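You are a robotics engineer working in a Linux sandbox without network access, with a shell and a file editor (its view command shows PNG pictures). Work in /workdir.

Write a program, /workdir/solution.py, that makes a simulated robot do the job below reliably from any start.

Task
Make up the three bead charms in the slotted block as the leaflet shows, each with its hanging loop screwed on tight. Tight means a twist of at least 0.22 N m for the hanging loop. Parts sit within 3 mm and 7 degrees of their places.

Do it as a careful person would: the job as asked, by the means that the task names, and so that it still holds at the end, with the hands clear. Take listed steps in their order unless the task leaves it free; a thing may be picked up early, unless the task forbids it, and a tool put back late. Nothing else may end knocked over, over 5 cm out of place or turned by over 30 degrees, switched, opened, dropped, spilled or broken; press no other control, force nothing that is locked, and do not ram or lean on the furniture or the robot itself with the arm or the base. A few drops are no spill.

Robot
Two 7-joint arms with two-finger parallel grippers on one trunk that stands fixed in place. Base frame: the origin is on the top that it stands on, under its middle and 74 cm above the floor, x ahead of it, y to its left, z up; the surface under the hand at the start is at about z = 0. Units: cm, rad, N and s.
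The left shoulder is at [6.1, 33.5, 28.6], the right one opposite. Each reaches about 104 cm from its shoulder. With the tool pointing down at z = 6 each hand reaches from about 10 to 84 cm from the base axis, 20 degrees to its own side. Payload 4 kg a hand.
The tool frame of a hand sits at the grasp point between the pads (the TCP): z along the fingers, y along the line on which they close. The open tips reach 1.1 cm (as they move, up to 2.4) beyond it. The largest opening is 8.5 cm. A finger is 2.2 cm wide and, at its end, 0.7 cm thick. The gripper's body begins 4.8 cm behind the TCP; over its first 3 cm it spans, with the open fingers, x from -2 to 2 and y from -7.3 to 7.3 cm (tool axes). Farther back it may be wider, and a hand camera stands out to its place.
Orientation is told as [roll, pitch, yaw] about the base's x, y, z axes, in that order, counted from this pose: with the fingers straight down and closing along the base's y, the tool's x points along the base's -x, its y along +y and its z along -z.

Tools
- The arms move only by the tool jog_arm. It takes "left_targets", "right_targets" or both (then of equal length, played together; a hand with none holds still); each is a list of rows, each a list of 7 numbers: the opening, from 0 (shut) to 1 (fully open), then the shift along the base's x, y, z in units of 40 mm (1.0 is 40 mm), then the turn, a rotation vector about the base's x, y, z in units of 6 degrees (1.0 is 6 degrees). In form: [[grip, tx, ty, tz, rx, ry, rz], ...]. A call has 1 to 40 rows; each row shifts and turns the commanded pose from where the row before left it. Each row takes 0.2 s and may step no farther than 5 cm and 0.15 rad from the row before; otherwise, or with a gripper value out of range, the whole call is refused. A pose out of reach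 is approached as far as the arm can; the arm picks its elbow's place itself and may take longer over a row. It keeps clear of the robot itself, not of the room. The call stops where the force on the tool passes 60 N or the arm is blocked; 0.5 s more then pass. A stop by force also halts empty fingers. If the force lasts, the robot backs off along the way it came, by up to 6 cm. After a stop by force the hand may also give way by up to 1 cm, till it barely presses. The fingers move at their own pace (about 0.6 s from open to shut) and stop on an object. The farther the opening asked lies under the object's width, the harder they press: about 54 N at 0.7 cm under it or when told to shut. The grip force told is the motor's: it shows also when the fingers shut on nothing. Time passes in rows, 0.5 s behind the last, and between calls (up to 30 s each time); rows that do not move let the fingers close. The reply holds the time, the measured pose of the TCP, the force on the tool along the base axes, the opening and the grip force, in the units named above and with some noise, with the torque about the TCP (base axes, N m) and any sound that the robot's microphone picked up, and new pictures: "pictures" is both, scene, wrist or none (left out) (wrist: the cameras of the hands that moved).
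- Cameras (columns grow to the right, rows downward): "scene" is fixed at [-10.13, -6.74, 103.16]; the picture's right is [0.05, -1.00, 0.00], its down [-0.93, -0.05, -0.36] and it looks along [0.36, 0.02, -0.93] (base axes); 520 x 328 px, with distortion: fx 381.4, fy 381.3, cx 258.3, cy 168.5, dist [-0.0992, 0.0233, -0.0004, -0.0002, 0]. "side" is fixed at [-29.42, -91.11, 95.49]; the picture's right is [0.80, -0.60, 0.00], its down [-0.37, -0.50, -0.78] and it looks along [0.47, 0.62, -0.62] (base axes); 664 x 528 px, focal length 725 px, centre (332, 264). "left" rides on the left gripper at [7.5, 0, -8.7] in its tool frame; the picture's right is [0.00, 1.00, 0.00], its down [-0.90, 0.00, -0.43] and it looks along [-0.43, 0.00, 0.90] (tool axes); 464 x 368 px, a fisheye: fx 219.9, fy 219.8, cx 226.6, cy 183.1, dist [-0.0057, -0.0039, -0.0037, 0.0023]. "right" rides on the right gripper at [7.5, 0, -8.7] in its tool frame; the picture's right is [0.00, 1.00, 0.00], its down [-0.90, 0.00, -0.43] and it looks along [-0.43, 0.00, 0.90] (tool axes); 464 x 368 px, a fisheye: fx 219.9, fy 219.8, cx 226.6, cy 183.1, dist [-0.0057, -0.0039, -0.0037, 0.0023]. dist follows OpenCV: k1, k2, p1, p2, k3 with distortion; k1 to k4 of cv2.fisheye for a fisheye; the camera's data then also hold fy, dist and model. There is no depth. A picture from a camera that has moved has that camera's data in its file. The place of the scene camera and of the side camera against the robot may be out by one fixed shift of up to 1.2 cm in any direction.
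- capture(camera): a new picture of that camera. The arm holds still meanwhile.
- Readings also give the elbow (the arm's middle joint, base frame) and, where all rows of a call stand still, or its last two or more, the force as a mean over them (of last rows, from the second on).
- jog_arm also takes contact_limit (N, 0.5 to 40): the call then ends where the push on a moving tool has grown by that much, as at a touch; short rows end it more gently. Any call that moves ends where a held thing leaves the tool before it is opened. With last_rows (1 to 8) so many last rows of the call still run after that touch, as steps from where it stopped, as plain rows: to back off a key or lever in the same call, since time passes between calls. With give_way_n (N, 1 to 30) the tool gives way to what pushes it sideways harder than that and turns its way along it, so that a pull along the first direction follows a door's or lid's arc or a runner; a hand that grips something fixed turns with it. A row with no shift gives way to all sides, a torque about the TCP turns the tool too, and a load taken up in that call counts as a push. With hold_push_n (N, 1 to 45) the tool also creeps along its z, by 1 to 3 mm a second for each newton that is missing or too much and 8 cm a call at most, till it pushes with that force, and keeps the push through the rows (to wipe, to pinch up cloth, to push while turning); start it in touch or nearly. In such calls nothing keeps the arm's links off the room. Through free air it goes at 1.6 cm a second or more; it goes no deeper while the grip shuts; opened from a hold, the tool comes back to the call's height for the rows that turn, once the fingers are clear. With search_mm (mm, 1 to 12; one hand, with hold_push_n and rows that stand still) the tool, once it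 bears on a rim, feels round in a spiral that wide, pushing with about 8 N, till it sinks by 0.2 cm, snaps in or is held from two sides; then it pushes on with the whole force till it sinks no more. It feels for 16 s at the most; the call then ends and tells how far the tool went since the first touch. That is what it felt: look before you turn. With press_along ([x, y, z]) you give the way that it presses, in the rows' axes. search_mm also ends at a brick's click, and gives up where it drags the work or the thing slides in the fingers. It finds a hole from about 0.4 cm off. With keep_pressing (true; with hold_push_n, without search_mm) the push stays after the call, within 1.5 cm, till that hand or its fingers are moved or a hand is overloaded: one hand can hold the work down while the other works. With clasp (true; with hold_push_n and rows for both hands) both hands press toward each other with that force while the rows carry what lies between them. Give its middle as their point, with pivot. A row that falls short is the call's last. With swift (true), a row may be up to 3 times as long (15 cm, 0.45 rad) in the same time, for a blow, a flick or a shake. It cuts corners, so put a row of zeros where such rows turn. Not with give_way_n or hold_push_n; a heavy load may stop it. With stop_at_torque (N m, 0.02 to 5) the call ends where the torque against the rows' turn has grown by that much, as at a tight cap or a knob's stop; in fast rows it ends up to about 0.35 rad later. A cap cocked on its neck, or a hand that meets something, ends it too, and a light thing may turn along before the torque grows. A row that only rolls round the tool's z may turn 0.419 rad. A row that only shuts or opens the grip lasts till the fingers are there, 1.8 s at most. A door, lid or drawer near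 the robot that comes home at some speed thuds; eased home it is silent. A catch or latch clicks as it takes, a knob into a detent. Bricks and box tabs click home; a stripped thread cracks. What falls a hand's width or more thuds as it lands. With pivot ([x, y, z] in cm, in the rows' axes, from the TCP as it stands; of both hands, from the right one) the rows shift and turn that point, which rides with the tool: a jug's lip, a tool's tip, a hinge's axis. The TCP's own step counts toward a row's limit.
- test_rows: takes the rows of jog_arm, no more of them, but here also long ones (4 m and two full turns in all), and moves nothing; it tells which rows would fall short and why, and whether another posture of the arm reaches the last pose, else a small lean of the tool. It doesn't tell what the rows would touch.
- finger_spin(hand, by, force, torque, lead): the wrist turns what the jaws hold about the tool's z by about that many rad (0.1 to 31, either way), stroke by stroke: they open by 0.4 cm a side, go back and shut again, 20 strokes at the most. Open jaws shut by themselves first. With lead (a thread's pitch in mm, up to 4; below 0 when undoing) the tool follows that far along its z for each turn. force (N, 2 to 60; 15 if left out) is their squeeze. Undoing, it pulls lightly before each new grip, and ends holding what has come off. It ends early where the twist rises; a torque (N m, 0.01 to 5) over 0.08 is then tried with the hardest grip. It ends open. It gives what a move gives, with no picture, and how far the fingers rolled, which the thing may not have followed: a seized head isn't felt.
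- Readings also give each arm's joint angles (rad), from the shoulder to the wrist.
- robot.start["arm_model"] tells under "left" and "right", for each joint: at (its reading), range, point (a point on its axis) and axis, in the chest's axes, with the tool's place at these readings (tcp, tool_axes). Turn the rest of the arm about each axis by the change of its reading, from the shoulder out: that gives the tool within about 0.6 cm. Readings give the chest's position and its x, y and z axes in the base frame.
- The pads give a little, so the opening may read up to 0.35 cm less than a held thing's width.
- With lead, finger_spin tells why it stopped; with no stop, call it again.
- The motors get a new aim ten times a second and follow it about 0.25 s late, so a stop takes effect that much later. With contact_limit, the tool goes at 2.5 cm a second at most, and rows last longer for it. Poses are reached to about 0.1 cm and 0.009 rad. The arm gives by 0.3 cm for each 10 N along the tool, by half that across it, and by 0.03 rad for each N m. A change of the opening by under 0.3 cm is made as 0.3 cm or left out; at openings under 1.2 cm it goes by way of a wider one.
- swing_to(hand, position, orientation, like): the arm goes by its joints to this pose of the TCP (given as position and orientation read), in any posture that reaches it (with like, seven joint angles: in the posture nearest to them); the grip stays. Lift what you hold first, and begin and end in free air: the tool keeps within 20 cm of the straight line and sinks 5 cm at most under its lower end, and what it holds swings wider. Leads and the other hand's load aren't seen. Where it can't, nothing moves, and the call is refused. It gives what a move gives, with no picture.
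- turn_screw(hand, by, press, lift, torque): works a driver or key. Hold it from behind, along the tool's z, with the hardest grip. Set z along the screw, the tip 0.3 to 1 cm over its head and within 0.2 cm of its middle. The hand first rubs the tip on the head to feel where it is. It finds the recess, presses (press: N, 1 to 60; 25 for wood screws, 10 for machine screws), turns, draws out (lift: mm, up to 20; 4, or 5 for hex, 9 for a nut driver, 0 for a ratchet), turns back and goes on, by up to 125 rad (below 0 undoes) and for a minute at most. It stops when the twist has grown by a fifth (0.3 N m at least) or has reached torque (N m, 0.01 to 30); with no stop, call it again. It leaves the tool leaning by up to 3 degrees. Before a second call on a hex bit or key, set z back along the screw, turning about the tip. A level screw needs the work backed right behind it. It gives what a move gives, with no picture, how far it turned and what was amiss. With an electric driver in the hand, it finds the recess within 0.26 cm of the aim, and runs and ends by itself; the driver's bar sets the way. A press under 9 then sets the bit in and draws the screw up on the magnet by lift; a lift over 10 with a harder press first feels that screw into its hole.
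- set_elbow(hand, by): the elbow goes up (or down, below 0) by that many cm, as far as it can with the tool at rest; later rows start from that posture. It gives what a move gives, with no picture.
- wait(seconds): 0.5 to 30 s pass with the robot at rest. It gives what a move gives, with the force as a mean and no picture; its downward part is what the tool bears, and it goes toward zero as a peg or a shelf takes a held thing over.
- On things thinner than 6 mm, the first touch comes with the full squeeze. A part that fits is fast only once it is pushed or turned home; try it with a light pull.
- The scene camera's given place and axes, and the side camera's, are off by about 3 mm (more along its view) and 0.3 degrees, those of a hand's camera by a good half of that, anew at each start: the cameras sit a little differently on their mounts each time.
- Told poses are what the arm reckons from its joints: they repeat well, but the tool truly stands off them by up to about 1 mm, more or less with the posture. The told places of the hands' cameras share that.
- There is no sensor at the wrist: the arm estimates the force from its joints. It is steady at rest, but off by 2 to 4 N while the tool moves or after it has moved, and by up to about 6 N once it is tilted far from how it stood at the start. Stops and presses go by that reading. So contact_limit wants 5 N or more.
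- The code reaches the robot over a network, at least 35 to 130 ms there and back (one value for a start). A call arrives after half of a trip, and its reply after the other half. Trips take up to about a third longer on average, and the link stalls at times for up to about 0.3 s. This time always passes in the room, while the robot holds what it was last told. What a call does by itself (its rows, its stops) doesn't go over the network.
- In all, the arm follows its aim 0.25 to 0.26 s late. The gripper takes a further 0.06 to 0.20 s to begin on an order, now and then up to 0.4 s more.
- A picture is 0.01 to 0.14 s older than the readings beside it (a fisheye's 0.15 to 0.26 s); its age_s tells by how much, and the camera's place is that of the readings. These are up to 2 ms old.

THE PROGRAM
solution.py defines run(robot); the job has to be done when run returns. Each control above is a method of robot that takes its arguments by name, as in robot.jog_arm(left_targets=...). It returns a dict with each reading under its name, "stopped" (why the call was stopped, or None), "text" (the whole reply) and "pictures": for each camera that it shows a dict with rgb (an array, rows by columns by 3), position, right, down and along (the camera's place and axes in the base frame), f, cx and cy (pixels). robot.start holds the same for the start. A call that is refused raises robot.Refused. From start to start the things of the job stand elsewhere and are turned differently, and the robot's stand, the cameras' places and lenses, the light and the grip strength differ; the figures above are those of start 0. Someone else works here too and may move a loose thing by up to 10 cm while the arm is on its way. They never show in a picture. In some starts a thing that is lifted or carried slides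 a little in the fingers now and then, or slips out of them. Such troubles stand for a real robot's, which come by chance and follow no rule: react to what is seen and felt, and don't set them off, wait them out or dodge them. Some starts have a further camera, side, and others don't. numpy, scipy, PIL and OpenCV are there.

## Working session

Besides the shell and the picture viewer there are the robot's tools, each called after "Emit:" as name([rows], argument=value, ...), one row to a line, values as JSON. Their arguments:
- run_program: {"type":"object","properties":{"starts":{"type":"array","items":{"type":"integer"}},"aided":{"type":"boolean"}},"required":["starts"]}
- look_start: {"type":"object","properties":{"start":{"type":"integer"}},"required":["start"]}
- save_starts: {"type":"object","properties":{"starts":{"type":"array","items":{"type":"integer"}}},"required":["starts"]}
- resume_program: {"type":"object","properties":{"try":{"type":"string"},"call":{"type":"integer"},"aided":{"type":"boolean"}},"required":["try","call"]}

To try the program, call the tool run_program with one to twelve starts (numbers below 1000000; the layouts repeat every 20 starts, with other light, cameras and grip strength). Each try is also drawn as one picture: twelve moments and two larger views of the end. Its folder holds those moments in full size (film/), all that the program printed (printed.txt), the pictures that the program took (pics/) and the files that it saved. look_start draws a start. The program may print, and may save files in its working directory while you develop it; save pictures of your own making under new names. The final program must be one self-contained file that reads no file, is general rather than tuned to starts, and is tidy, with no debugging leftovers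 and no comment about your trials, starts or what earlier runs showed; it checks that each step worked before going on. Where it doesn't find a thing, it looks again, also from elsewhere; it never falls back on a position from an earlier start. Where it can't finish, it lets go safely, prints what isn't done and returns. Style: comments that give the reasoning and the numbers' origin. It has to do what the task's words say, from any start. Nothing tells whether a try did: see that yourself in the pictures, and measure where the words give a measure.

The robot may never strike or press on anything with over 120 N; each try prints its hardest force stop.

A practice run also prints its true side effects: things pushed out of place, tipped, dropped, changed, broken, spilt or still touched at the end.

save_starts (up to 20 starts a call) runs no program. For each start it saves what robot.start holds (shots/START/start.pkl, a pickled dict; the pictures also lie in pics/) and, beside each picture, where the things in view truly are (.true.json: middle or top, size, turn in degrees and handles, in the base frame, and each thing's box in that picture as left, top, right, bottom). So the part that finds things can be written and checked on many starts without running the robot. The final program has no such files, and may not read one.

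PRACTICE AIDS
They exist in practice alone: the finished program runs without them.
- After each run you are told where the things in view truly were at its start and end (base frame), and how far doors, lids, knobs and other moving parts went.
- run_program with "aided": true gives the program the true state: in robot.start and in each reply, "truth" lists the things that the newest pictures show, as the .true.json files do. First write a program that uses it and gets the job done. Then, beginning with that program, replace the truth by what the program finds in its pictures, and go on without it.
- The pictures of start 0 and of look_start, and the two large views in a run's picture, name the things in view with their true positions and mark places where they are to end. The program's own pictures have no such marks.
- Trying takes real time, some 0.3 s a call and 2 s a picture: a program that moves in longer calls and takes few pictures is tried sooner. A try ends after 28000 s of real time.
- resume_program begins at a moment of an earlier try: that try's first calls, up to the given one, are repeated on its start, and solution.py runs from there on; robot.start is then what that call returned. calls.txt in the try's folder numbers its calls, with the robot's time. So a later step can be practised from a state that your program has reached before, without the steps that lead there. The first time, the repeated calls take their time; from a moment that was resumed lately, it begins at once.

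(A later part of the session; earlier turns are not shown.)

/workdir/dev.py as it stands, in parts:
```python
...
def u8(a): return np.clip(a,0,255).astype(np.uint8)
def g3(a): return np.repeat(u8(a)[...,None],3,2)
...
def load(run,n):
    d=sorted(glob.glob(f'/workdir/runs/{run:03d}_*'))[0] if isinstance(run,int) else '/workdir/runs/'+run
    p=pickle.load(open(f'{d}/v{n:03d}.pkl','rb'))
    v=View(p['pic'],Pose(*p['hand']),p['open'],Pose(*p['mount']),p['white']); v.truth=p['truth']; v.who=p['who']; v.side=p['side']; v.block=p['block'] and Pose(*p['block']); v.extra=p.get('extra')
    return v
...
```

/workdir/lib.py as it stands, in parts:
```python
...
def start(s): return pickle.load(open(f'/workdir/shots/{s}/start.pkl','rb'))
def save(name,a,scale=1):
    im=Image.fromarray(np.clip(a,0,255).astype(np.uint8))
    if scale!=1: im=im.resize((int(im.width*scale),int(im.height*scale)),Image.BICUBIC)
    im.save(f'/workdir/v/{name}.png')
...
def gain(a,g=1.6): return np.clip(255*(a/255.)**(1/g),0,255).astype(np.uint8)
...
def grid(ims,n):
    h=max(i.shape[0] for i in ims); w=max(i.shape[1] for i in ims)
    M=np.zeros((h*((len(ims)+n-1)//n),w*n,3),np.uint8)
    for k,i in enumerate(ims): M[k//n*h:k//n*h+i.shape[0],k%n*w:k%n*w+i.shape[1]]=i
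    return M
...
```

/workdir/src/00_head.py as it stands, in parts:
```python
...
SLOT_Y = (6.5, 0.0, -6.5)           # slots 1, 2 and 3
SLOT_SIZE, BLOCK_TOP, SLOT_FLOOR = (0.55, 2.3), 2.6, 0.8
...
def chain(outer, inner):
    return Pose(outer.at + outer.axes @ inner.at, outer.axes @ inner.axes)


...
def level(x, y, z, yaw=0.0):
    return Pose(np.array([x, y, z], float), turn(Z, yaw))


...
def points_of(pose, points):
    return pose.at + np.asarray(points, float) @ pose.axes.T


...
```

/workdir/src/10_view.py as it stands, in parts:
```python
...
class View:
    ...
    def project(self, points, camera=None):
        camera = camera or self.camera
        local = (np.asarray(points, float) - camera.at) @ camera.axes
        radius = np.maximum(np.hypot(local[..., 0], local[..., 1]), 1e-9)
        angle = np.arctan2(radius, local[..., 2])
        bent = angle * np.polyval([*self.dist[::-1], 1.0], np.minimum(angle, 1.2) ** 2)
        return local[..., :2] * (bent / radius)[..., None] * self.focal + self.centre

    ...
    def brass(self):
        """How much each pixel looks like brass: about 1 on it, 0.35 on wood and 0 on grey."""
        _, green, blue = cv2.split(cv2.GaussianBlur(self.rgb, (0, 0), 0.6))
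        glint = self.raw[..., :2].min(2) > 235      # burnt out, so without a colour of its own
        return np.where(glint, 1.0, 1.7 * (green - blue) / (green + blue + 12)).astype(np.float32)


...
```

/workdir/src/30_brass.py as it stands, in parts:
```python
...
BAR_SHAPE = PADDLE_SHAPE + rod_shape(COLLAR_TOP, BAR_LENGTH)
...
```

Emit:
run_program(starts=[1,2,4,5,7,8,9,11,12,13], aided=true)

```text
start 1: the program ran to its end; ended at 1620 s after 971 calls; force stops 0; side effects: none; picture: runs/027_start1/film.png
truly, at the start (base frame, cm): charm bar middle [34.7, 21.4, 2.2], turned -85.0 degrees; dark wooden bead middle [31.7, -32.6, 1.2], turned 160.0 degrees; confetti bead middle [26.2, -27.8, 1.8], turned -180.0 degrees; spacer disc middle [37.2, -37.4, 1.0], turned -160.0 degrees; confetti bead middle [26.2, -42.2, 1.8], turned -140.0 degrees; charm bar middle [35.2, 15.6, 2.2], turned -85.0 degrees; dark wooden bead middle [26.2, -37.4, 1.2], turned -150.0 degrees; confetti bead middle [37.2, -32.6, 1.8], turned -130.0 degrees; spacer disc middle [31.7, -27.8, 1.0], turned -110.0 degrees; confetti bead middle [31.7, -42.2, 1.8], turned -90.0 degrees; charm bar middle [35.7, 9.7, 2.2], turned -85.0 degrees; dark wooden bead middle [37.2, -42.2, 1.2], turned -100.0 degrees; confetti bead middle [31.7, -37.4, 1.8], turned -80.0 degrees; spacer disc middle [26.2, -32.6, 1.0], turned -60.0 degrees; confetti bead middle [37.2, -27.8, 1.8], turned -40.0 degrees; hanging loop middle [26.1, 20.6, 1.9], turned -60.0 degrees
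truly, at the end (base frame, cm): charm bar middle [32.7, -2.5, 6.3], turned -93.0 degrees; dark wooden bead middle [32.7, -2.5, 4.5], turned -99.0 degrees; confetti bead middle [32.7, -2.6, 6.4], turned 168.0 degrees; spacer disc middle [32.6, -15.6, 8.1], turned -74.0 degrees; confetti bead middle [32.7, -2.6, 9.8], turned -3.0 degrees; charm bar middle [32.7, -9.0, 6.3], turned -93.0 degrees; dark wooden bead middle [32.7, -9.1, 4.5], turned -97.0 degrees; confetti bead middle [32.7, -9.1, 6.4], turned -41.0 degrees; spacer disc middle [32.7, -9.1, 8.1], turned -10.0 degrees; confetti bead middle [32.7, -9.1, 9.8], turned 5.0 degrees; charm bar middle [32.7, -15.5, 6.3], turned -93.0 degrees; dark wooden bead middle [32.7, -15.5, 4.5], turned -18.0 degrees; confetti bead middle [32.6, -15.5, 6.4], turned 26.0 degrees; spacer disc middle [32.7, -2.6, 8.1], turned -11.0 degrees; confetti bead middle [32.6, -15.6, 9.8], turned -103.0 degrees; hanging loop middle [32.7, -9.1, 12.6], turned -93.0 degrees
sim 1619.9 real 2662 views 89 1 ['150s the left tool went since the first touch: [-0.25, 0.06, -1.81] | ']

start 2: the program ran to its end; ended at 1525 s after 955 calls; force stops 0; side effects: none; picture: runs/027_start2/film.png
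truly, at the start (base frame, cm): charm bar middle [39.6, 30.9, 2.2], turned -90.0 degrees; dark wooden bead middle [36.7, -22.6, 1.2], turned 160.0 degrees; confetti bead middle [31.2, -17.8, 1.8], turned -180.0 degrees; spacer disc middle [42.2, -27.4, 1.0], turned -160.0 degrees; confetti bead middle [31.2, -32.2, 1.8], turned -140.0 degrees; charm bar middle [39.6, 25.1, 2.2], turned -90.0 degrees; dark wooden bead middle [32.9, -26.3, 1.2], turned 16.0 degrees; confetti bead middle [42.2, -22.6, 1.8], turned -130.0 degrees; spacer disc middle [36.7, -17.8, 1.0], turned -110.0 degrees; confetti bead middle [36.7, -32.2, 1.8], turned -90.0 degrees; charm bar middle [39.6, 19.2, 2.2], turned -90.0 degrees; dark wooden bead middle [42.2, -32.2, 1.2], turned -100.0 degrees; confetti bead middle [36.7, -27.4, 1.8], turned -80.0 degrees; spacer disc middle [31.2, -22.6, 1.0], turned -60.0 degrees; confetti bead middle [42.2, -17.8, 1.8], turned -40.0 degrees; hanging loop middle [30.9, 30.9, 1.9], turned -65.0 degrees
truly, at the end (base frame, cm): charm bar middle [37.4, 1.1, 6.3], turned -90.0 degrees; dark wooden bead middle [37.7, 7.4, 4.5], turned -155.0 degrees; confetti bead middle [37.7, 7.4, 6.4], turned 173.0 degrees; spacer disc middle [37.7, -5.5, 8.1], turned -74.0 degrees; confetti bead middle [37.7, 7.4, 9.8], turned -32.0 degrees; charm bar middle [37.7, 7.5, 6.3], turned -93.0 degrees; dark wooden bead middle [37.5, 1.1, 4.5], turned 34.0 degrees; confetti bead middle [37.4, 1.1, 6.4], turned -46.0 degrees; spacer disc middle [37.3, 1.1, 8.1], turned -116.0 degrees; confetti bead middle [37.0, 1.1, 9.8], turned -107.0 degrees; charm bar middle [37.7, -5.5, 6.3], turned -93.0 degrees; dark wooden bead middle [37.7, -5.4, 4.5], turned -128.0 degrees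; confetti bead middle [37.7, -5.4, 6.4], turned -44.0 degrees; spacer disc middle [37.6, 7.5, 8.1], turned -42.0 degrees; confetti bead middle [37.7, -5.5, 9.8], turned -68.0 degrees; hanging loop middle [36.9, 1.0, 12.5], turned -90.0 degrees
sim 1525.0 real 2643 views 91 0 []

start 4: the program ran to its end; ended at 2470 s after 1499 calls; force stops 1, the hardest at 63 N; side effects: none; picture: runs/027_start4/film.png
truly, at the start (base frame, cm): charm bar middle [29.7, 44.0, 2.2], turned -87.0 degrees; dark wooden bead middle [26.7, -12.6, 1.2], turned 160.0 degrees; confetti bead middle [21.2, -7.8, 1.8], turned -180.0 degrees; spacer disc middle [32.2, -17.4, 1.0], turned -160.0 degrees; confetti bead middle [22.3, -33.8, 1.3], turned 161.0 degrees; charm bar middle [30.1, 38.2, 2.2], turned -87.0 degrees; dark wooden bead middle [22.8, -16.7, 1.2], turned 169.0 degrees; confetti bead middle [32.2, -12.6, 1.8], turned -130.0 degrees; spacer disc middle [26.7, -7.8, 1.0], turned -110.0 degrees; confetti bead middle [26.7, -22.2, 1.8], turned -90.0 degrees; charm bar middle [30.4, 32.4, 2.2], turned -87.0 degrees; dark wooden bead middle [32.2, -22.2, 1.2], turned -100.0 degrees; confetti bead middle [26.7, -17.4, 1.8], turned -80.0 degrees; spacer disc middle [21.2, -12.6, 1.0], turned -60.0 degrees; confetti bead middle [32.2, -7.8, 1.8], turned -40.0 degrees; hanging loop middle [21.1, 43.5, 1.9], turned -62.0 degrees
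truly, at the end (base frame, cm): charm bar middle [27.4, 17.5, 6.3], turned -90.0 degrees; dark wooden bead middle [26.7, -12.6, 1.2], turned 160.0 degrees; confetti bead middle [21.2, -7.8, 1.8], turned -180.0 degrees; spacer disc middle [32.2, -17.4, 1.0], turned -160.0 degrees; confetti bead middle [22.3, -33.8, 1.3], turned 161.0 degrees; charm bar middle [31.8, 29.6, 2.0], turned -78.0 degrees; dark wooden bead middle [22.8, -16.7, 1.2], turned 169.0 degrees; confetti bead middle [32.2, -12.6, 1.8], turned -130.0 degrees; spacer disc middle [26.7, -7.8, 1.0], turned -110.0 degrees; confetti bead middle [26.7, -22.2, 1.8], turned -90.0 degrees; charm bar middle [29.4, 36.1, 1.3], turned -14.0 degrees; dark wooden bead middle [32.2, -22.2, 1.2], turned -100.0 degrees; confetti bead middle [26.7, -17.4, 1.8], turned -80.0 degrees; spacer disc middle [21.2, -12.6, 1.0], turned -60.0 degrees; confetti bead middle [32.2, -7.8, 1.8], turned -40.0 degrees; hanging loop middle [19.2, 41.1, 1.9], turned -61.0 degrees
Not done: charm 1 from its part 1 (bar) on, as it has to be laid on the rails
Not done: charm 2 from its part 1 (bar) on, as the jaws did not get it
Not done: charm 3 from its part 1 (bar) on, as the jaws did not get it
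sim 2470.5 real 2170 views 213 42 ['150s Astray bar1: it does not stand in the slot', '208s Setback bar1: the left arm did not get to [26.2 16.8 11.2]', '287s Astray bar1: it does not stand in the slot', '342s Setback bar1: it has to be laid on the rails', '399s Setback bar1: the left arm did not get to [26.3 16.8 11.3]']

start 5: the program ran to its end; ended at 2569 s after 1421 calls; force stops 0; side effects: none; picture: runs/027_start5/film.png
truly, at the start (base frame, cm): charm bar middle [32.9, 32.8, 2.2], turned -99.0 degrees; dark wooden bead middle [27.1, -21.7, 1.2], turned 163.0 degrees; confetti bead middle [21.4, -17.2, 1.8], turned -177.0 degrees; spacer disc middle [32.8, -26.3, 1.0], turned -157.0 degrees; confetti bead middle [22.1, -31.6, 1.8], turned -137.0 degrees; charm bar middle [32.0, 27.1, 2.2], turned -99.0 degrees; dark wooden bead middle [21.0, -43.9, 0.7], turned 21.0 degrees; confetti bead middle [32.6, -21.5, 1.8], turned -127.0 degrees; spacer disc middle [26.9, -17.0, 1.0], turned -107.0 degrees; confetti bead middle [27.6, -31.3, 1.8], turned -87.0 degrees; charm bar middle [31.0, 21.3, 2.2], turned -99.0 degrees; dark wooden bead middle [33.1, -31.1, 1.2], turned -97.0 degrees; confetti bead middle [27.3, -26.5, 1.8], turned -77.0 degrees; spacer disc middle [21.6, -22.0, 1.0], turned -57.0 degrees; confetti bead middle [32.4, -16.7, 1.8], turned -37.0 degrees; hanging loop middle [24.4, 34.2, 1.9], turned -74.0 degrees
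truly, at the end (base frame, cm): charm bar middle [27.7, 1.0, 6.3], turned -93.0 degrees; dark wooden bead middle [27.8, 1.0, 4.5], turned -172.0 degrees; confetti bead middle [21.4, -17.2, 1.8], turned -177.0 degrees; spacer disc middle [27.7, -5.4, 8.1], turned -162.0 degrees; confetti bead middle [22.1, -31.6, 1.8], turned -137.0 degrees; charm bar middle [27.7, -5.5, 6.3], turned -90.0 degrees; dark wooden bead middle [21.0, -43.9, 0.7], turned 21.0 degrees; confetti bead middle [27.7, 1.1, 6.4], turned -159.0 degrees; spacer disc middle [26.9, -17.0, 1.0], turned -107.0 degrees; confetti bead middle [27.7, 1.1, 9.8], turned -100.0 degrees; charm bar middle [31.0, 21.3, 2.2], turned -99.0 degrees; dark wooden bead middle [27.7, -5.5, 4.5], turned 164.0 degrees; confetti bead middle [27.7, -5.5, 6.4], turned -48.0 degrees; spacer disc middle [27.7, 1.0, 8.1], turned -21.0 degrees; confetti bead middle [27.6, -5.5, 9.8], turned -48.0 degrees; hanging loop middle [24.4, 34.2, 1.9], turned -74.0 degrees
Not done: charm 1 from its part 1 (bar) on, as the left arm did not get to [26.6  7.5 23.5]
Not done: charm 3 from its part 6 (loop) on, as it has to be put down upright and within reach
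sim 2569.0 real 2621 views 141 79 ['swing refused', '133s left hand out of reach, approached as far as the arm can: row 12 ', '134s left hand out of reach, approached as far as the arm can: row 1 (', '134s Setback bar1: the left arm did not get to [26.6  7.5 23.5]', 'swing refused']

start 7: the program ran to its end; ended at 1646 s after 1013 calls; force stops 0; side effects: none; picture: runs/027_start7/film.png
truly, at the start (base frame, cm): charm bar middle [30.5, 32.1, 2.2], turned -90.0 degrees; dark wooden bead middle [26.7, -22.6, 1.2], turned 160.0 degrees; confetti bead middle [21.2, -17.8, 1.8], turned -180.0 degrees; spacer disc middle [32.2, -27.4, 1.0], turned -160.0 degrees; confetti bead middle [21.2, -32.2, 1.8], turned -140.0 degrees; charm bar middle [30.5, 26.2, 2.2], turned -90.0 degrees; dark wooden bead middle [21.2, -27.4, 1.2], turned -150.0 degrees; confetti bead middle [32.2, -22.6, 1.8], turned -130.0 degrees; spacer disc middle [26.7, -17.8, 1.0], turned -110.0 degrees; confetti bead middle [26.7, -32.2, 1.8], turned -90.0 degrees; charm bar middle [30.5, 20.4, 2.2], turned -90.0 degrees; dark wooden bead middle [32.2, -32.2, 1.2], turned -100.0 degrees; confetti bead middle [26.7, -27.4, 1.8], turned -80.0 degrees; spacer disc middle [21.2, -22.6, 1.0], turned -60.0 degrees; confetti bead middle [32.2, -17.8, 1.8], turned -40.0 degrees; hanging loop middle [21.8, 32.0, 1.9], turned -65.0 degrees
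truly, at the end (base frame, cm): charm bar middle [27.7, 7.5, 6.3], turned -93.0 degrees; dark wooden bead middle [27.7, 7.5, 4.5], turned -177.0 degrees; confetti bead middle [27.6, 7.5, 6.4], turned -163.0 degrees; spacer disc middle [27.7, -5.5, 8.1], turned -61.0 degrees; confetti bead middle [27.7, 7.4, 9.8], turned -44.0 degrees; charm bar middle [27.7, 1.0, 6.3], turned -93.0 degrees; dark wooden bead middle [27.7, 1.0, 4.5], turned -122.0 degrees; confetti bead middle [27.6, 1.0, 6.4], turned -123.0 degrees; spacer disc middle [27.7, 0.9, 8.1], turned -91.0 degrees; confetti bead middle [27.6, 0.9, 9.8], turned -103.0 degrees; charm bar middle [27.7, -5.5, 6.3], turned -93.0 degrees; dark wooden bead middle [27.7, -5.5, 4.5], turned -109.0 degrees; confetti bead middle [27.7, -5.4, 6.4], turned -54.0 degrees; spacer disc middle [27.7, 7.5, 8.1], turned -33.0 degrees; confetti bead middle [27.7, -5.4, 9.8], turned -53.0 degrees; hanging loop middle [27.7, 0.9, 12.6], turned -93.0 degrees
sim 1645.5 real 2670 views 93 1 ['515s Setback pink1: the jaws did not get it']

start 8: the program ran to its end; ended at 1668 s after 1036 calls; force stops 0; side effects: none; picture: runs/027_start8/film.png
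truly, at the start (base frame, cm): charm bar middle [29.7, 40.6, 2.2], turned -91.0 degrees; dark wooden bead middle [27.6, -12.5, 1.2], turned 148.0 degrees; confetti bead middle [23.2, -6.6, 1.8], turned 168.0 degrees; spacer disc middle [31.9, -18.4, 1.0], turned -172.0 degrees; confetti bead middle [20.2, -20.7, 1.8], turned -152.0 degrees; charm bar middle [29.6, 34.8, 2.2], turned -91.0 degrees; dark wooden bead middle [21.2, -26.7, 0.7], turned 131.0 degrees; confetti bead middle [33.0, -13.7, 1.8], turned -142.0 degrees; spacer disc middle [28.6, -7.8, 1.0], turned -122.0 degrees; confetti bead middle [25.5, -21.9, 1.8], turned -102.0 degrees; charm bar middle [29.5, 28.9, 2.2], turned -91.0 degrees; dark wooden bead middle [30.9, -23.0, 1.2], turned -112.0 degrees; confetti bead middle [26.6, -17.2, 1.8], turned -92.0 degrees; spacer disc middle [22.2, -11.3, 1.0], turned -72.0 degrees; confetti bead middle [34.0, -9.0, 1.8], turned -52.0 degrees; hanging loop middle [21.0, 40.7, 1.9], turned -66.0 degrees
truly, at the end (base frame, cm): charm bar middle [27.7, 17.5, 6.3], turned -93.0 degrees; dark wooden bead middle [27.7, 17.5, 4.5], turned 169.0 degrees; confetti bead middle [27.7, 17.5, 6.4], turned 173.0 degrees; spacer disc middle [27.7, 4.5, 8.1], turned -161.0 degrees; confetti bead middle [27.7, 17.5, 9.8], turned -158.0 degrees; charm bar middle [27.7, 11.0, 6.3], turned -93.0 degrees; dark wooden bead middle [27.7, 4.5, 4.5], turned 71.0 degrees; confetti bead middle [27.7, 11.0, 6.4], turned -129.0 degrees; spacer disc middle [27.7, 11.0, 8.1], turned -111.0 degrees; confetti bead middle [27.7, 11.0, 9.8], turned -93.0 degrees; charm bar middle [27.7, 4.5, 6.3], turned -92.0 degrees; dark wooden bead middle [27.7, 11.0, 4.5], turned -91.0 degrees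; confetti bead middle [27.6, 4.5, 6.4], turned -71.0 degrees; spacer disc middle [27.7, 17.5, 8.1], turned -58.0 degrees; confetti bead middle [27.6, 4.5, 9.8], turned -65.0 degrees; hanging loop middle [27.7, 11.0, 12.6], turned 88.0 degrees
sim 1668.0 real 2694 views 97 2 ['427s Setback dark3: it has to be put down upright and within reach', '950s Setback orange3: it has slid in the fingers']

start 9: the program ran to its end; ended at 1742 s after 1050 calls; force stops 0; side effects: none; picture: runs/027_start9/film.png
truly, at the start (base frame, cm): charm bar middle [32.5, 38.5, 2.2], turned -94.0 degrees; dark wooden bead middle [26.7, -17.6, 1.2], turned 160.0 degrees; confetti bead middle [21.2, -12.8, 1.8], turned -180.0 degrees; spacer disc middle [32.2, -22.4, 1.0], turned -160.0 degrees; confetti bead middle [21.2, -27.2, 1.8], turned -140.0 degrees; charm bar middle [32.1, 32.6, 2.2], turned -94.0 degrees; dark wooden bead middle [21.1, -35.0, 0.7], turned -166.0 degrees; confetti bead middle [32.2, -17.6, 1.8], turned -130.0 degrees; spacer disc middle [26.7, -12.8, 1.0], turned -110.0 degrees; confetti bead middle [26.7, -27.2, 1.8], turned -90.0 degrees; charm bar middle [31.6, 26.8, 2.2], turned -94.0 degrees; dark wooden bead middle [32.2, -27.2, 1.2], turned -100.0 degrees; confetti bead middle [26.7, -22.4, 1.8], turned -80.0 degrees; spacer disc middle [21.2, -17.6, 1.0], turned -60.0 degrees; confetti bead middle [32.2, -12.8, 1.8], turned -40.0 degrees; hanging loop middle [23.9, 39.1, 1.9], turned -69.0 degrees
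truly, at the end (base frame, cm): charm bar middle [27.7, 12.5, 6.3], turned -93.0 degrees; dark wooden bead middle [27.7, 12.5, 4.5], turned -178.0 degrees; confetti bead middle [27.7, 12.4, 6.4], turned -165.0 degrees; spacer disc middle [32.2, -22.4, 1.0], turned -160.0 degrees; confetti bead middle [27.6, 12.4, 9.8], turned -45.0 degrees; charm bar middle [27.7, -0.5, 6.3], turned -93.0 degrees; dark wooden bead middle [21.1, -35.0, 0.7], turned -166.0 degrees; confetti bead middle [32.2, -17.6, 1.8], turned -130.0 degrees; spacer disc middle [27.7, -0.5, 8.1], turned -105.0 degrees; confetti bead middle [26.7, -27.2, 1.8], turned -90.0 degrees; charm bar middle [31.6, 26.8, 2.2], turned -94.0 degrees; dark wooden bead middle [27.6, -0.5, 4.5], turned -125.0 degrees; confetti bead middle [27.6, -0.5, 6.4], turned -73.0 degrees; spacer disc middle [27.6, 12.4, 8.1], turned -54.0 degrees; confetti bead middle [27.7, -0.6, 9.8], turned -20.0 degrees; hanging loop middle [23.9, 39.0, 1.9], turned -69.0 degrees
Not done: charm 2 from its part 1 (bar) on, as the left arm did not get to [26.5  6.  23.5]
sim 1742.2 real 2144 views 97 45 ['swing refused', '212s left hand out of reach, approached as far as the arm can: row 12 ', '212s left hand out of reach, approached as far as the arm can: row 1 (', '212s Setback bar2: the left arm did not get to [26.6  5.9 23.5]', 'swing refused']

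start 11: the program ran to its end; ended at 1640 s after 1000 calls; force stops 0; side effects: none; picture: runs/027_start11/film.png
truly, at the start (base frame, cm): charm bar middle [30.7, 33.8, 2.2], turned -85.0 degrees; dark wooden bead middle [27.2, -23.1, 1.2], turned 160.0 degrees; confetti bead middle [21.7, -18.3, 1.8], turned -180.0 degrees; spacer disc middle [32.7, -27.8, 1.0], turned -160.0 degrees; confetti bead middle [21.7, -32.7, 1.8], turned -140.0 degrees; charm bar middle [31.3, 28.0, 2.2], turned -85.0 degrees; dark wooden bead middle [21.7, -27.9, 1.2], turned -150.0 degrees; confetti bead middle [32.7, -23.0, 1.8], turned -130.0 degrees; spacer disc middle [27.2, -18.3, 1.0], turned -110.0 degrees; confetti bead middle [27.2, -32.7, 1.8], turned -90.0 degrees; charm bar middle [31.8, 22.1, 2.2], turned -85.0 degrees; dark wooden bead middle [32.7, -32.6, 1.2], turned -100.0 degrees; confetti bead middle [27.2, -27.9, 1.8], turned -80.0 degrees; spacer disc middle [21.7, -23.1, 1.0], turned -60.0 degrees; confetti bead middle [32.7, -18.2, 1.8], turned -40.0 degrees; hanging loop middle [22.1, 32.9, 1.9], turned -60.0 degrees
truly, at the end (base frame, cm): charm bar middle [27.7, 7.5, 6.3], turned -93.0 degrees; dark wooden bead middle [27.7, 7.5, 4.5], turned -169.0 degrees; confetti bead middle [27.7, 7.6, 6.4], turned -163.0 degrees; spacer disc middle [27.7, -5.5, 8.1], turned -65.0 degrees; confetti bead middle [27.7, 7.5, 9.8], turned -52.0 degrees; charm bar middle [27.7, 1.0, 6.3], turned -93.0 degrees; dark wooden bead middle [27.7, 1.0, 4.5], turned -126.0 degrees; confetti bead middle [27.7, 1.0, 6.4], turned -127.0 degrees; spacer disc middle [27.8, 1.0, 8.1], turned -114.0 degrees; confetti bead middle [27.7, 0.9, 9.8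], turned 7.0 degrees; charm bar middle [27.7, -5.5, 6.3], turned -93.0 degrees; dark wooden bead middle [27.6, -5.4, 4.5], turned -20.0 degrees; confetti bead middle [27.7, -5.4, 6.4], turned -46.0 degrees; spacer disc middle [27.7, 7.5, 8.1], turned -33.0 degrees; confetti bead middle [27.7, -5.5, 9.8], turned -56.0 degrees; hanging loop middle [27.7, -5.5, 12.6], turned -93.0 degrees
sim 1639.8 real 2596 views 93 3 ['214s the left tool went since the first touch: [-0.22, -0.02, -1.8] | ', '1214s Slipped loop2: it slipped out of the fingers', '1214s stopped in row 3 (left hand): the held thing left the tool; the ']

start 12: the program ran to its end; ended at 1996 s after 1082 calls; force stops 0; side effects: none; picture: runs/027_start12/film.png
truly, at the start (base frame, cm): charm bar middle [32.5, 32.3, 2.2], turned -97.0 degrees; dark wooden bead middle [26.7, -22.6, 1.2], turned 160.0 degrees; confetti bead middle [21.2, -17.8, 1.8], turned -180.0 degrees; spacer disc middle [32.2, -27.4, 1.0], turned -160.0 degrees; confetti bead middle [20.3, -41.5, 1.3], turned 20.0 degrees; charm bar middle [31.7, 26.5, 2.2], turned -97.0 degrees; dark wooden bead middle [21.2, -27.4, 1.2], turned -150.0 degrees; confetti bead middle [32.2, -22.6, 1.8], turned -130.0 degrees; spacer disc middle [26.7, -17.8, 1.0], turned -110.0 degrees; confetti bead middle [26.7, -32.2, 1.8], turned -90.0 degrees; charm bar middle [31.0, 20.7, 2.2], turned -97.0 degrees; dark wooden bead middle [32.2, -32.2, 1.2], turned -100.0 degrees; confetti bead middle [26.7, -27.4, 1.8], turned -80.0 degrees; spacer disc middle [21.2, -22.6, 1.0], turned -60.0 degrees; confetti bead middle [32.2, -17.8, 1.8], turned -40.0 degrees; hanging loop middle [23.9, 33.4, 1.9], turned -72.0 degrees
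truly, at the end (base frame, cm): charm bar middle [27.7, 1.0, 6.3], turned -93.0 degrees; dark wooden bead middle [27.7, 0.9, 4.5], turned -180.0 degrees; confetti bead middle [21.2, -17.8, 1.8], turned -180.0 degrees; spacer disc middle [32.2, -27.4, 1.0], turned -160.0 degrees; confetti bead middle [20.3, -41.5, 1.3], turned 20.0 degrees; charm bar middle [27.7, -5.5, 6.3], turned -93.0 degrees; dark wooden bead middle [27.6, -5.5, 4.5], turned 163.0 degrees; confetti bead middle [27.6, 0.9, 6.4], turned -135.0 degrees; spacer disc middle [27.6, -5.5, 8.1], turned -106.0 degrees; confetti bead middle [27.6, 0.9, 9.8], turned -109.0 degrees; charm bar middle [31.0, 20.7, 2.2], turned -97.0 degrees; dark wooden bead middle [32.2, -32.2, 1.2], turned -100.0 degrees; confetti bead middle [27.6, -5.5, 6.4], turned -38.0 degrees; spacer disc middle [27.7, 0.9, 8.1], turned -33.0 degrees; confetti bead middle [27.6, -5.5, 9.8], turned 71.0 degrees; hanging loop middle [23.9, 33.4, 1.9], turned -72.0 degrees
Not done: charm 1 from its part 1 (bar) on, as the left arm did not get to [26.6  7.4 23.5]
Not done: charm 3 from its part 6 (loop) on, as its ring slips in the jaws
sim 1995.7 real 2283 views 99 76 ['swing refused', '137s left hand out of reach, approached as far as the arm can: row 12 ', '138s left hand out of reach, approached as far as the arm can: row 1 (', '138s Setback bar1: the left arm did not get to [26.6  7.4 23.5]', 'swing refused']

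start 13: the program ran to its end; ended at 1560 s after 970 calls; force stops 0; side effects: none; picture: runs/027_start13/film.png
truly, at the start (base frame, cm): charm bar middle [32.3, 36.1, 2.2], turned -97.0 degrees; dark wooden bead middle [26.7, -17.6, 1.2], turned 160.0 degrees; confetti bead middle [21.2, -12.8, 1.8], turned -180.0 degrees; spacer disc middle [32.2, -22.4, 1.0], turned -160.0 degrees; confetti bead middle [21.2, -27.2, 1.8], turned -140.0 degrees; charm bar middle [31.6, 30.3, 2.2], turned -97.0 degrees; dark wooden bead middle [21.2, -22.4, 1.2], turned -150.0 degrees; confetti bead middle [32.2, -17.6, 1.8], turned -130.0 degrees; spacer disc middle [26.7, -12.8, 1.0], turned -110.0 degrees; confetti bead middle [26.7, -27.2, 1.8], turned -90.0 degrees; charm bar middle [30.9, 24.5, 2.2], turned -97.0 degrees; dark wooden bead middle [32.2, -27.2, 1.2], turned -100.0 degrees; confetti bead middle [26.7, -22.4, 1.8], turned -80.0 degrees; spacer disc middle [21.2, -17.6, 1.0], turned -60.0 degrees; confetti bead middle [32.2, -12.8, 1.8], turned -40.0 degrees; hanging loop middle [23.7, 37.1, 1.9], turned -72.0 degrees
truly, at the end (base frame, cm): charm bar middle [27.7, 12.5, 6.3], turned -93.0 degrees; dark wooden bead middle [27.8, 12.5, 4.5], turned -134.0 degrees; confetti bead middle [27.7, 12.4, 6.4], turned -173.0 degrees; spacer disc middle [27.8, -0.5, 8.1], turned -158.0 degrees; confetti bead middle [27.8, 12.5, 9.8], turned -53.0 degrees; charm bar middle [27.7, -0.5, 6.3], turned -93.0 degrees; dark wooden bead middle [27.7, -0.5, 4.5], turned -124.0 degrees; confetti bead middle [32.2, -17.6, 1.8], turned -130.0 degrees; spacer disc middle [26.7, -12.8, 1.0], turned -110.0 degrees; confetti bead middle [26.7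, -27.2, 1.8], turned -90.0 degrees; charm bar middle [30.9, 24.5, 2.2], turned -97.0 degrees; dark wooden bead middle [32.2, -27.2, 1.2], turned -100.0 degrees; confetti bead middle [27.8, -0.5, 6.4], turned -88.0 degrees; spacer disc middle [27.8, 12.5, 8.1], turned -53.0 degrees; confetti bead middle [27.7, -0.6, 9.8], turned -109.0 degrees; hanging loop middle [27.7, -0.6, 12.6], turned -93.0 degrees
Not done: charm 2 from its part 1 (bar) on, as it has to be laid on the rails
sim 1560.4 real 2089 views 89 16 ['swing refused', '208s left hand out of reach, approached as far as the arm can: row 11 ', '208s Setback bar2: the left arm did not get to [26.6  6.1 23.5]', 'swing refused', '246s Setback bar2: it has to be laid on the rails']
```

```bash
cd /workdir; grep -n -A22 '===== bar1' runs/027_start5/log.txt | cut -c1-330 | sed -n 6,16p; echo; grep -n -A40 '===== bar1' runs/027_start4/log.txt | cut -c1-300 | sed -n 5,40p
```

```text
21-[104s v11] found bar <[27.53 33.75  2.26] z[0.99, -0.17, -0.01] h-10> true-est [-0.06 -0.04 -0.02] tilt 90 yaw -99.0
22-[115s v11]    swung l [33.52 32.7  20.  ] [-8. 45.  3.] q[  14   37   14   94    0   94 -171] F[-1.5  2.  -1.2] o1.56
23-[118s v12] look stand_bar/fetch_bar l [33.61 32.69  7.36] [-7. 45.  3.] q[  22   52   27   98  -11   79 -161] F[ 1.4  1.2 -0.1] o1.56
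24-[118s v12]    fit fetch_bar <[27.59 33.74  2.2 ] z[0.99, -0.17, 0.0] h-10> 0.96 moved [ 0.05 -0.01  0.  ]
25-[126s v12]    shut fetch_bar/lift 0.36
26-[128s v12] lifted l [33.68 32.68  7.31] [-7. 45.  3.] q[  23   53   28   98  -11   79 -160] F[ 0.2  0.3 -1.1] o0.36 held <[ 3.57 -0.03  5.09] z[-0.71, 0.0, -0.71] h2> true-est [-0.06  0.01 -0.05] tilt 90 yaw -100.0
27-[129s v12]    SWING REFUSED [26.6  7.5 23.5] [  0. -45.   2.] it found no way there; nothing moved
28-[133s v12]    ! swing/go/send l [27.35  9.82 23.46] [  0. -37.   1.] q[ 139   66  127  134  -49   60 -175] F[-0.6 -0.1 -2.6] o0.36 left hand out of reach, approached as far as the arm can: row 12 (row 12: the arm would meet the robot's body; short by 2.2 cm and 0.14 rad)
29-[134s v12]    ! swing/go/send l [27.36  9.84 23.46] [  0. -36.   1.] q[ 139   66  127  134  -49   60 -175] F[-0.6 -0.1 -2.6] o0.36 left hand out of reach, approached as far as the arm can: row 1 (row 1: the arm would meet the robot's body; short by 0.5 cm and 0.035 rad)
30-[134s v12] !!! Setback cross/swing/go the left arm did not get to [26.6  7.5 23.5]
31-[144s v12]    swung l [33.6  32.65 23.47] [-8. 45.  3.] q[  14   34   13   92    1   99 -171] F[ 1.5  2.4 -1.1] o0.36

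19-[106s v11]    fit_bar <[24.62 37.9   2.17] z[1.0, 0.05, 0.01] h3> 0.92
20-[106s v11] found bar <[24.62 37.9   2.17] z[1.0, 0.05, 0.01] h3> true-est [-0.01  0.01 -0.03] tilt 90 yaw -87.0
21-[118s v12] look stand_bar/fetch_bar l [31.29 37.5   7.65] [27. 39. 35.] q[  4  51  -1 100  13  78 152] F[ 1.2  0.1 -0.5] o1.59
22-[118s v12]    fit fetch_bar <[24.68 37.87  2.2 ] z[1.0, 0.04, 0.0] h2> 0.97 moved [ 0.06 -0.02  0.  ]
23-[127s v12]    shut fetch_bar/lift 0.35
24-[128s v12] lifted l [31.34 37.42  7.68] [26. 40. 35.] q[  4  51  -2 100  14  79 152] F[ 1.3 -0.4 -0.2] o0.35 held <[ 3.53 -0.02  5.86] z[-0.7, 0.01, -0.71] h19> true-est [-0.07  0.01  0.06] tilt 90 yaw -88.0
25-[138s v12] hold true-est [-0.08  0.01 -0.11] tilt 1 yaw -89.0
26-[139s v13] look stand_bar/check_hold l [26.24 16.77 11.25] [ 26. -45.   0.] q[ 90  32   2 142  59  47   9] F[-1.3  2.5  1.1] o0.35
27-[139s v13]    fit check_hold <[28.85 18.02  3.9 ] z[-0.1, 0.0, 0.99] h0> 0.93 moved [ 1.16  0.55 -0.71]
28-[150s v14] look stand_bar l [23.75 15.53 10.21] [ 26. -45.   0.] q[ 93  34   0 139  55  48   8] F[-3.   0.7  1.2] o2.0
29-[150s v14]    fit stand_bar <[27.7  17.51  0.76] z[0.0, 0.01, 1.0] h-0> -0.02 moved [0. 0. 0.]
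30-[150s v14] !!! Astray stand_bar it does not stand in the slot
31-[158s v15] look follow_block/view_down/view_from l [16.6  13.01 10.08] [165.   0.   0.] q[ 61  13  -1 142   1  25 -48] F[ 0.9 -0.5 -0.6] o2.0
32-[158s v15] FOLLOW 6 [-0.04  0.01 -0.01] 0.33 0.44
33-[165s v16] look fetch_bar/find/view_down/view_from l [24.89 34.42 15.11] [-120.    0.    0.] q[ -3  -1   2 142   0  39 -55] F[ 1.  -1.   0.1] o2.0
34-[165s v16]    brass [[24.1, 31.6], [24.4, 43.8], [34.9, 44.5], [26.2, 31.7]] [[21.7, 31.9], [21.2, 43.5], [21.4, 37.8]]
35-[169s v17] look find/examine_bar/view_aslant/view_from l [26.4  42.92  8.08] [-75. -10.  -0.] q[-27  19  14 142 -31  27 -36] F[1.4 0.2 0.1] o2.0
36-[169s v17]    fit_bar <[24.27 43.68  2.16] z[1.0, 0.06, 0.0] h3> 0.93
37-[169s v17] found bar <[24.27 43.68  2.16] z[1.0, 0.06, 0.0] h3> true-est [-0.06 -0.02  0.03] tilt 90 yaw -87.0
38-[186s v18] look stand_bar/fetch_bar l [30.96 43.35  7.68] [27. 40. 34.] q[ -5  51  -3 101  19  78 155] F[ 0.9 -0.6  0.3] o1.59
39-[186s v18]    fit fetch_bar <[24.33 43.75  2.2 ] z[1.0, 0.03, 0.0] h2> 0.97 moved [0.06 0.06 0.  ]
40-[194s v18]    shut fetch_bar/lift 0.35
41-[195s v18] lifted l [31.01 43.25  7.69] [25. 40. 34.] q[ -4  51  -3 101  20  77 155] F[ 0.5  0.6 -0.4] o0.35 held <[ 3.49 -0.04  5.9 ] z[-0.7, 0.0, -0.71] h19> true-est [-0.04  0.06  0.03] tilt 90 yaw -88.0
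42-[206s v18]    SLID charm bar [-0.31 -0.12 -0.45] tilt 20 yaw -78.00 at [28.0, 17.8, 12.8] l [26.52 17.14 13.35] [ 26. -48.   1.] q[ 92  30   2 141  56  52  12] F[-1. -1. 53.] o0.35
43-[208s v18]    SLID charm bar [-0.33  0.09  0.38] tilt 7 yaw -79.00 at [27.7, 17.5, 8.6] l [25.87 16.58  9.39] [ 26. -42.   0.] q[ 89  33   3 142  62  43   7] F[-0.4  2.8 12. ] o0.35
44-[208s v18] !!! Setback travel/cross/go the left arm did not get to [26.2 16.8 11.2]
45-[223s v18]    ! let_go/feel/send l [30.99 43.31  4.12] [26. 40. 35.] q[ -3  56  -3 100  21  74 153] F[ 0.4 -0.1  1.5] o0.35 stopped in row 25 (left hand): CONTACT
46-[224s v18]    ! let_go/feel/send l [31.   43.21  4.15] [25. 40. 35.] q[ -3  56  -3 101  21  74 153] F[ 0.4 -0.6  1.4] o0.35 stopped in row 3 (left hand): CONTACT
47-[227s v18] let go l [31.03 43.25  8.12] [25. 39. 34.] q[ -4  50  -4 102  21  77 154] F[-0.1 -0.3  0.2] o1.4
48-[236s v19] look fetch_bar/find/view_down/view_from l [19.94 45.82 15.07] [165.  -0.  -0.] q[-42  -1   1 142   0  38  58] F[ 0.5 -0.1  1. ] o1.4
49-[236s v19]    brass [[24.9, 31.9], [23.0, 43.9], [25.2, 43.8]] [[21.7, 31.8], [21.5, 37.8], [21.1, 43.6], [30.5, 43.8]]
50-[240s v20] look find/examine_bar/view_aslant/view_from l [27.92 43.14  8.01] [-149.  -10.    0.] q[-27  23  -2 133   0  34  -4] F[ 0.2 -0.9  0.3] o1.4
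51-[240s v20]    fit_bar <[24.82 44.06  2.01] z[1.0, 0.02, 0.01] h1> 0.89
52-[240s v20] found bar <[24.82 44.06  2.01] z[1.0, 0.02, 0.01] h1> true-est [-0.02  0.06  0.12] tilt 90 yaw -89.0
53-[254s v21] look stand_bar/fetch_bar l [31.52 43.42  7.69] [25. 39. 35.] q[ -3  51  -2 101  20  77 156] F[ 0.7  0.9 -0.3] o1.67
54-[254s v21]    fit fetch_bar <[24.88 44.    2.2 ] z[1.0, 0.06, 0.0] h4> 0.96 moved [ 0.06 -0.05  0.  ]
```

```bash
cd /workdir && for s in 7 11 9 13 2; do echo == $s; awk '/===== bar1/,/===== dark1/' runs/027_start$s/log.txt | grep -E 'lifted|check_hold l|REFUSED|fit stand_bar' | head -9 | cut -c1-135; done; grep -n 'swing' runs/027_start5/calls.txt | sed -n 8,14p | cut -c1-250; python3 -c "
import pickle,numpy as np
m=pickle.load(open('/workdir/shots/0/start.pkl','rb'))['arm_model']['left']
print([np.degrees(j['range']).round().tolist() for j in m['joints']] if 'joints' in m else m)"; cat > t42.py <<'EOF'
from dev import *
ims=[]
for run,n,slot in (('027_start4',14,0),('027_start8',13,0),('027_start8',14,0)):
    v=load(run,n); print(v.who); seat=chain(v.block,level(0,SLOT_Y[slot],SLOT_FLOOR)); im=gain(u8(v.rgb),1.4); im[v.clear<.5,2]=np.minimum(255,im[v.clear<.5,2].astype(int)+40)
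    for piece in BAR_SHAPE: cv2.polylines(im,[np.round(cv2.convexHull(v.project(points_of(seat,piece)).astype(np.float32))).astype(np.int32)],True,(0,255,0),1)
    ims.append(im[:330,130:330]); ims.append(g3(v.brass()*200)[:330,130:330])
save('a',grid(ims,6))
EOF
python3 t42.py
```

```text
== 7
[138s v13] lifted l [31.2  32.02  7.34] [ 2. 45.  3.] q[-13  52 -24 101  13  77 161] F[-1.3  1.   0.1] o0.35 held <[ 3.55 -0.1   5.14] 
[150s v14] look stand_bar/check_hold l [26.53  7.5  10.69] [  2. -45.   0.] q[ 94  33   2 140  78  45  10] F[ 1.1 -0.4  1.6] o0.35
[159s v15]    fit stand_bar <[27.69  7.46  0.8 ] z[0.0, 0.01, 1.0] h-0> 0.74 moved [0. 0. 0.]
[200s v18] lifted l [31.15 26.16  7.32] [ 0. 45. -0.] q[ -7  52 -23 100   7  75 160] F[-0.8  2.3 -1. ] o0.35 held <[3.5  0.   5.08] z[-
[213s v19] look stand_bar/check_hold l [26.54  0.99 10.73] [  0. -45.  -0.] q[ 93  35   1 131  74  47  20] F[ 1.8 -0.1  0.6] o0.35
[224s v20]    fit stand_bar <[27.68  0.96  0.8 ] z[0.0, 0.01, 1.0] h-0> 0.40 moved [0. 0. 0.]
[266s v23] lifted l [31.21 20.32  7.33] [ 0. 45. -0.] q[  3  52 -19  98   0  75 159] F[-0.4  1.  -0.6] o0.35 held <[3.53 0.01 5.12] z[-
[277s v24] look stand_bar/check_hold l [26.57 -5.54 10.76] [  0. -45.  -1.] q[ 93  38   1 118  67  49  31] F[1.7 0.8 0.4] o0.35
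[288s v25]    fit stand_bar <[27.68 -5.54  0.8 ] z[-0.0, -0.0, 1.0] h-0> 0.72 moved [0. 0. 0.]
== 11
[128s v12] lifted l [31.48 33.83  7.41] [ 7. 45.  2.] q[-18  52 -24 101  13  77 161] F[-0.8 -0.4 -0.6] o0.36 held <[ 3.51 -0.02  5.15] 
[141s v13] look stand_bar/check_hold l [26.54  7.5  10.72] [  1. -45.  -0.] q[ 94  33   2 141  80  45   8] F[0.3 0.2 0.8] o0.36
[151s v14]    fit stand_bar <[27.7   7.51  0.8 ] z[0.0, 0.0, 1.0] h-0> 0.83 moved [0. 0. 0.]
[191s v17] lifted l [31.96 27.97  7.27] [ 5. 45.  0.] q[-11  52 -23  99   7  76 159] F[-0.7 -1.4 -1.2] o0.36 held <[3.54 0.01 5.03] z[-
[203s v18] look stand_bar/check_hold l [26.67  1.02 10.63] [ -0. -45.   0.] q[ 93  35   2 130  74  46  21] F[-0.5 -0.8  0. ] o0.36
[218s v19]    fit stand_bar <[27.7   1.01  0.8 ] z[0.0, 0.0, 1.0] h-0> 0.86 moved [0. 0. 0.]
[257s v22] lifted l [32.48 22.13  7.26] [ 5. 45.  0.] q[ -2  52 -20  97   1  76 158] F[-0.8 -0.1 -1.1] o0.36 held <[3.53 0.   5.05] z[-
[269s v23] look stand_bar/check_hold l [26.61 -5.44 10.67] [ -0. -45.   0.] q[ 93  39   2 118  67  49  31] F[-1.  -0.6  0.2] o0.36
[280s v24]    fit stand_bar <[27.69 -5.49  0.8 ] z[-0.0, -0.0, 1.0] h-0> 0.88 moved [0. 0. 0.]
== 9
[138s v13] lifted l [33.51 38.17  7.54] [ 8. 43. 19.] q[ -6  51 -12  98  19  80 161] F[-0.4  0.7  0.4] o0.36 held <[ 3.6  -0.02  5.47] 
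[150s v14] look stand_bar/check_hold l [26.46 12.26 11.03] [ 13. -45.   0.] q[ 93  32   1 141  69  46   9] F[-0.3 -0.6 -1.6] o0.36
[161s v15]    fit stand_bar <[27.72 12.48  0.76] z[-0.0, -0.01, 1.0] h-0> 0.83 moved [0. 0. 0.]
[206s v18] lifted l [32.66 32.58  7.26] [-6. 45. -0.] q[  20   52   28   99  -14   79 -159] F[-2.  -0.6 -0.2] o0.36 held <[3.5  0.07 5.
[208s v18]    SWING REFUSED [26.6  5.9 23.5] [  1. -45.  -1.] it found no way there; nothing moved
[212s v18]    SWING REFUSED [32.6 32.6 23.5] [-0. 45. -6.] it found no way there; nothing moved
[257s v20] lifted l [27.88 33.    8.62] [174. -15.   0.] q[  1  24  -1 132   2  40   2] F[-0.9  0.8 -1.4] o2.2 held <[-0.52  0.    2.59
[301s v23] lifted l [32.59 32.77  7.32] [-5. 45.  0.] q[  20   52   28   99  -13   79 -160] F[-1.5 -0.8 -0.5] o0.36 held <[3.44 0.01 5.
[303s v23]    SWING REFUSED [26.5  5.9 23.5] [  0. -45.  -1.] it found no way there; nothing moved
== 13
[132s v12] lifted l [33.16 35.63  7.5 ] [ 6. 43. 19.] q[  0  51 -10  99  16  78 162] F[-0.7 -0.8 -1.3] o0.36 held <[ 3.49 -0.03  5.49] 
[144s v13] look stand_bar/check_hold l [26.3  12.13 10.9 ] [ 14. -45.   1.] q[ 92  33   1 140  67  47  10] F[-0.2  0.7  1.1] o0.36
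[155s v14]    fit stand_bar <[27.66 12.55  0.79] z[0.0, 0.0, 1.0] h-0> 0.86 moved [0. 0. 0.]
[202s v17] lifted l [32.2  30.18  7.28] [-6. 45.  0.] q[  24   52   28  100  -15   78 -161] F[-0.2  0.2  0. ] o0.36 held <[ 3.61 -0.04 
[204s v17]    SWING REFUSED [26.6  6.1 23.5] [ -0. -45.   0.] it found no way there; nothing moved
[208s v17]    SWING REFUSED [32.2 30.2 23.5] [ 0. 45. -6.] it found no way there; nothing moved
[246s v19] lifted l [27.14 30.78  8.59] [173. -12.   0.] q[  5  21  -1 136   1  35   1] F[-0.8 -1.3 -0.9] o2.19 held <[-0.6   0.    2.5
[279s v21] lifted l [27.35 30.9   8.5 ] [173. -12.   0.] q[  2  22  -4 135   3  35  -2] F[-0.3  0.3 -2.4] o2.19 held <[-0.68  0.    2.5
[312s v23] lifted l [27.24 30.79  8.46] [173. -12.   0.] q[  2  22  -5 135   3  35  -2] F[-1.6 -1.4 -0.9] o2.19 held <[-0.61  0.    2.5
== 2
[132s v13] lifted l [40.26 25.14  7.26] [-0. 45.  0.] q[ -3  59 -21  80   7  89 162] F[-1.3  0.4  0.4] o0.35 held <[ 3.51 -0.13  5.07] 
[145s v14] look stand_bar/check_hold l [36.6   7.55 10.63] [  0. -45.   1.] q[ 70  34  -1 139 101  44  11] F[ 1.3 -3.3 -0.2] o0.35
[156s v15]    fit stand_bar <[37.68  7.52  0.77] z[-0.0, 0.01, 1.0] h0> 0.78 moved [0. 0. 0.]
[191s v18] lifted l [40.31 30.97  7.27] [ 0. 45. -0.] q[-13  60 -28  80  15  90 161] F[-1.  -2.8 -0.9] o0.35 held <[3.55 0.04 5.05] z[-
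[204s v19] look stand_bar/check_hold l [36.61  1.02 10.65] [  0. -45.  -1.] q[ 75  36   1 129  90  42  21] F[ 0.2 -3.5  0. ] o0.35
[215s v20]    fit stand_bar <[37.7   1.02  0.77] z[-0.0, 0.0, 1.0] h0> 0.89 moved [0. 0. 0.]
[250s v23] lifted l [40.24 19.26  7.26] [ 1. 45.  0.] q[  7  58 -13  77  -2  89 162] F[-1.8 -1.   0. ] o0.35 held <[3.57 0.02 5.04] z[-
[261s v24] look stand_bar/check_hold l [36.7  -5.47 10.66] [  0. -45.  -0.] q[ 81  39   6 117  76  41  36] F[ 0.4 -3.6 -1.5] o0.35
[273s v25]    fit stand_bar <[37.72 -5.48  0.77] z[0.0, -0.0, 1.0] h0> 0.81 moved [0. 0. 0.]
53:53 115.0 s swing_to
70:70 143.8 s swing_to
76:76 161.0 s swing_to
85:85 179.0 s swing_to
101:101 204.4 s swing_to
107:107 226.5 s swing_to
112:112 232.5 s swing_to
{'at': [0.1295, 0.4105, -0.5407, 1.57184, 0.22061, 1.22033, 2.43229], 'range': [[-3.05433, 3.05433], [-2.19911, 2.19911], [-3.05433, 3.05433], [0.03491, 2.53073], [-3.05433, 3.05433], [-2.04204, 2.04204], [-3.05433, 3.05433]], 'point': [[6.0, 33.0, -12.83], [6.07, 33.53, 0.0], [14.48, 33.08, 19.29], [22.43, 31.49, 38.71], [36.92, 18.24, 31.69], [44.45, 11.74, 28.06], [44.45, 11.72, 11.31]], 'axis': [[0.0, 0.0, -1.0], [0.1292, 0.9916, 0.0], [0.3957, -0.0516, 0.9169], [0.5788, 0.7892, -0.2054], [0.7126, -0.6119, -0.3431], [0.6515, 0.7586, 0.0001], [0.0003, -0.0001, -1.0]], 'slides': [False, False, False, False, False, False, False], 'tcp': [44.45, 11.72, -2.89], 'tool_axes': [[-1.0, 0.0003, -0.0003], [0.0003, 1.0, -0.0001], [0.0003, -0.0001, -1.0]]}
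['stand_bar']
['stand_bar', 'check_hold']
['stand_bar']
```

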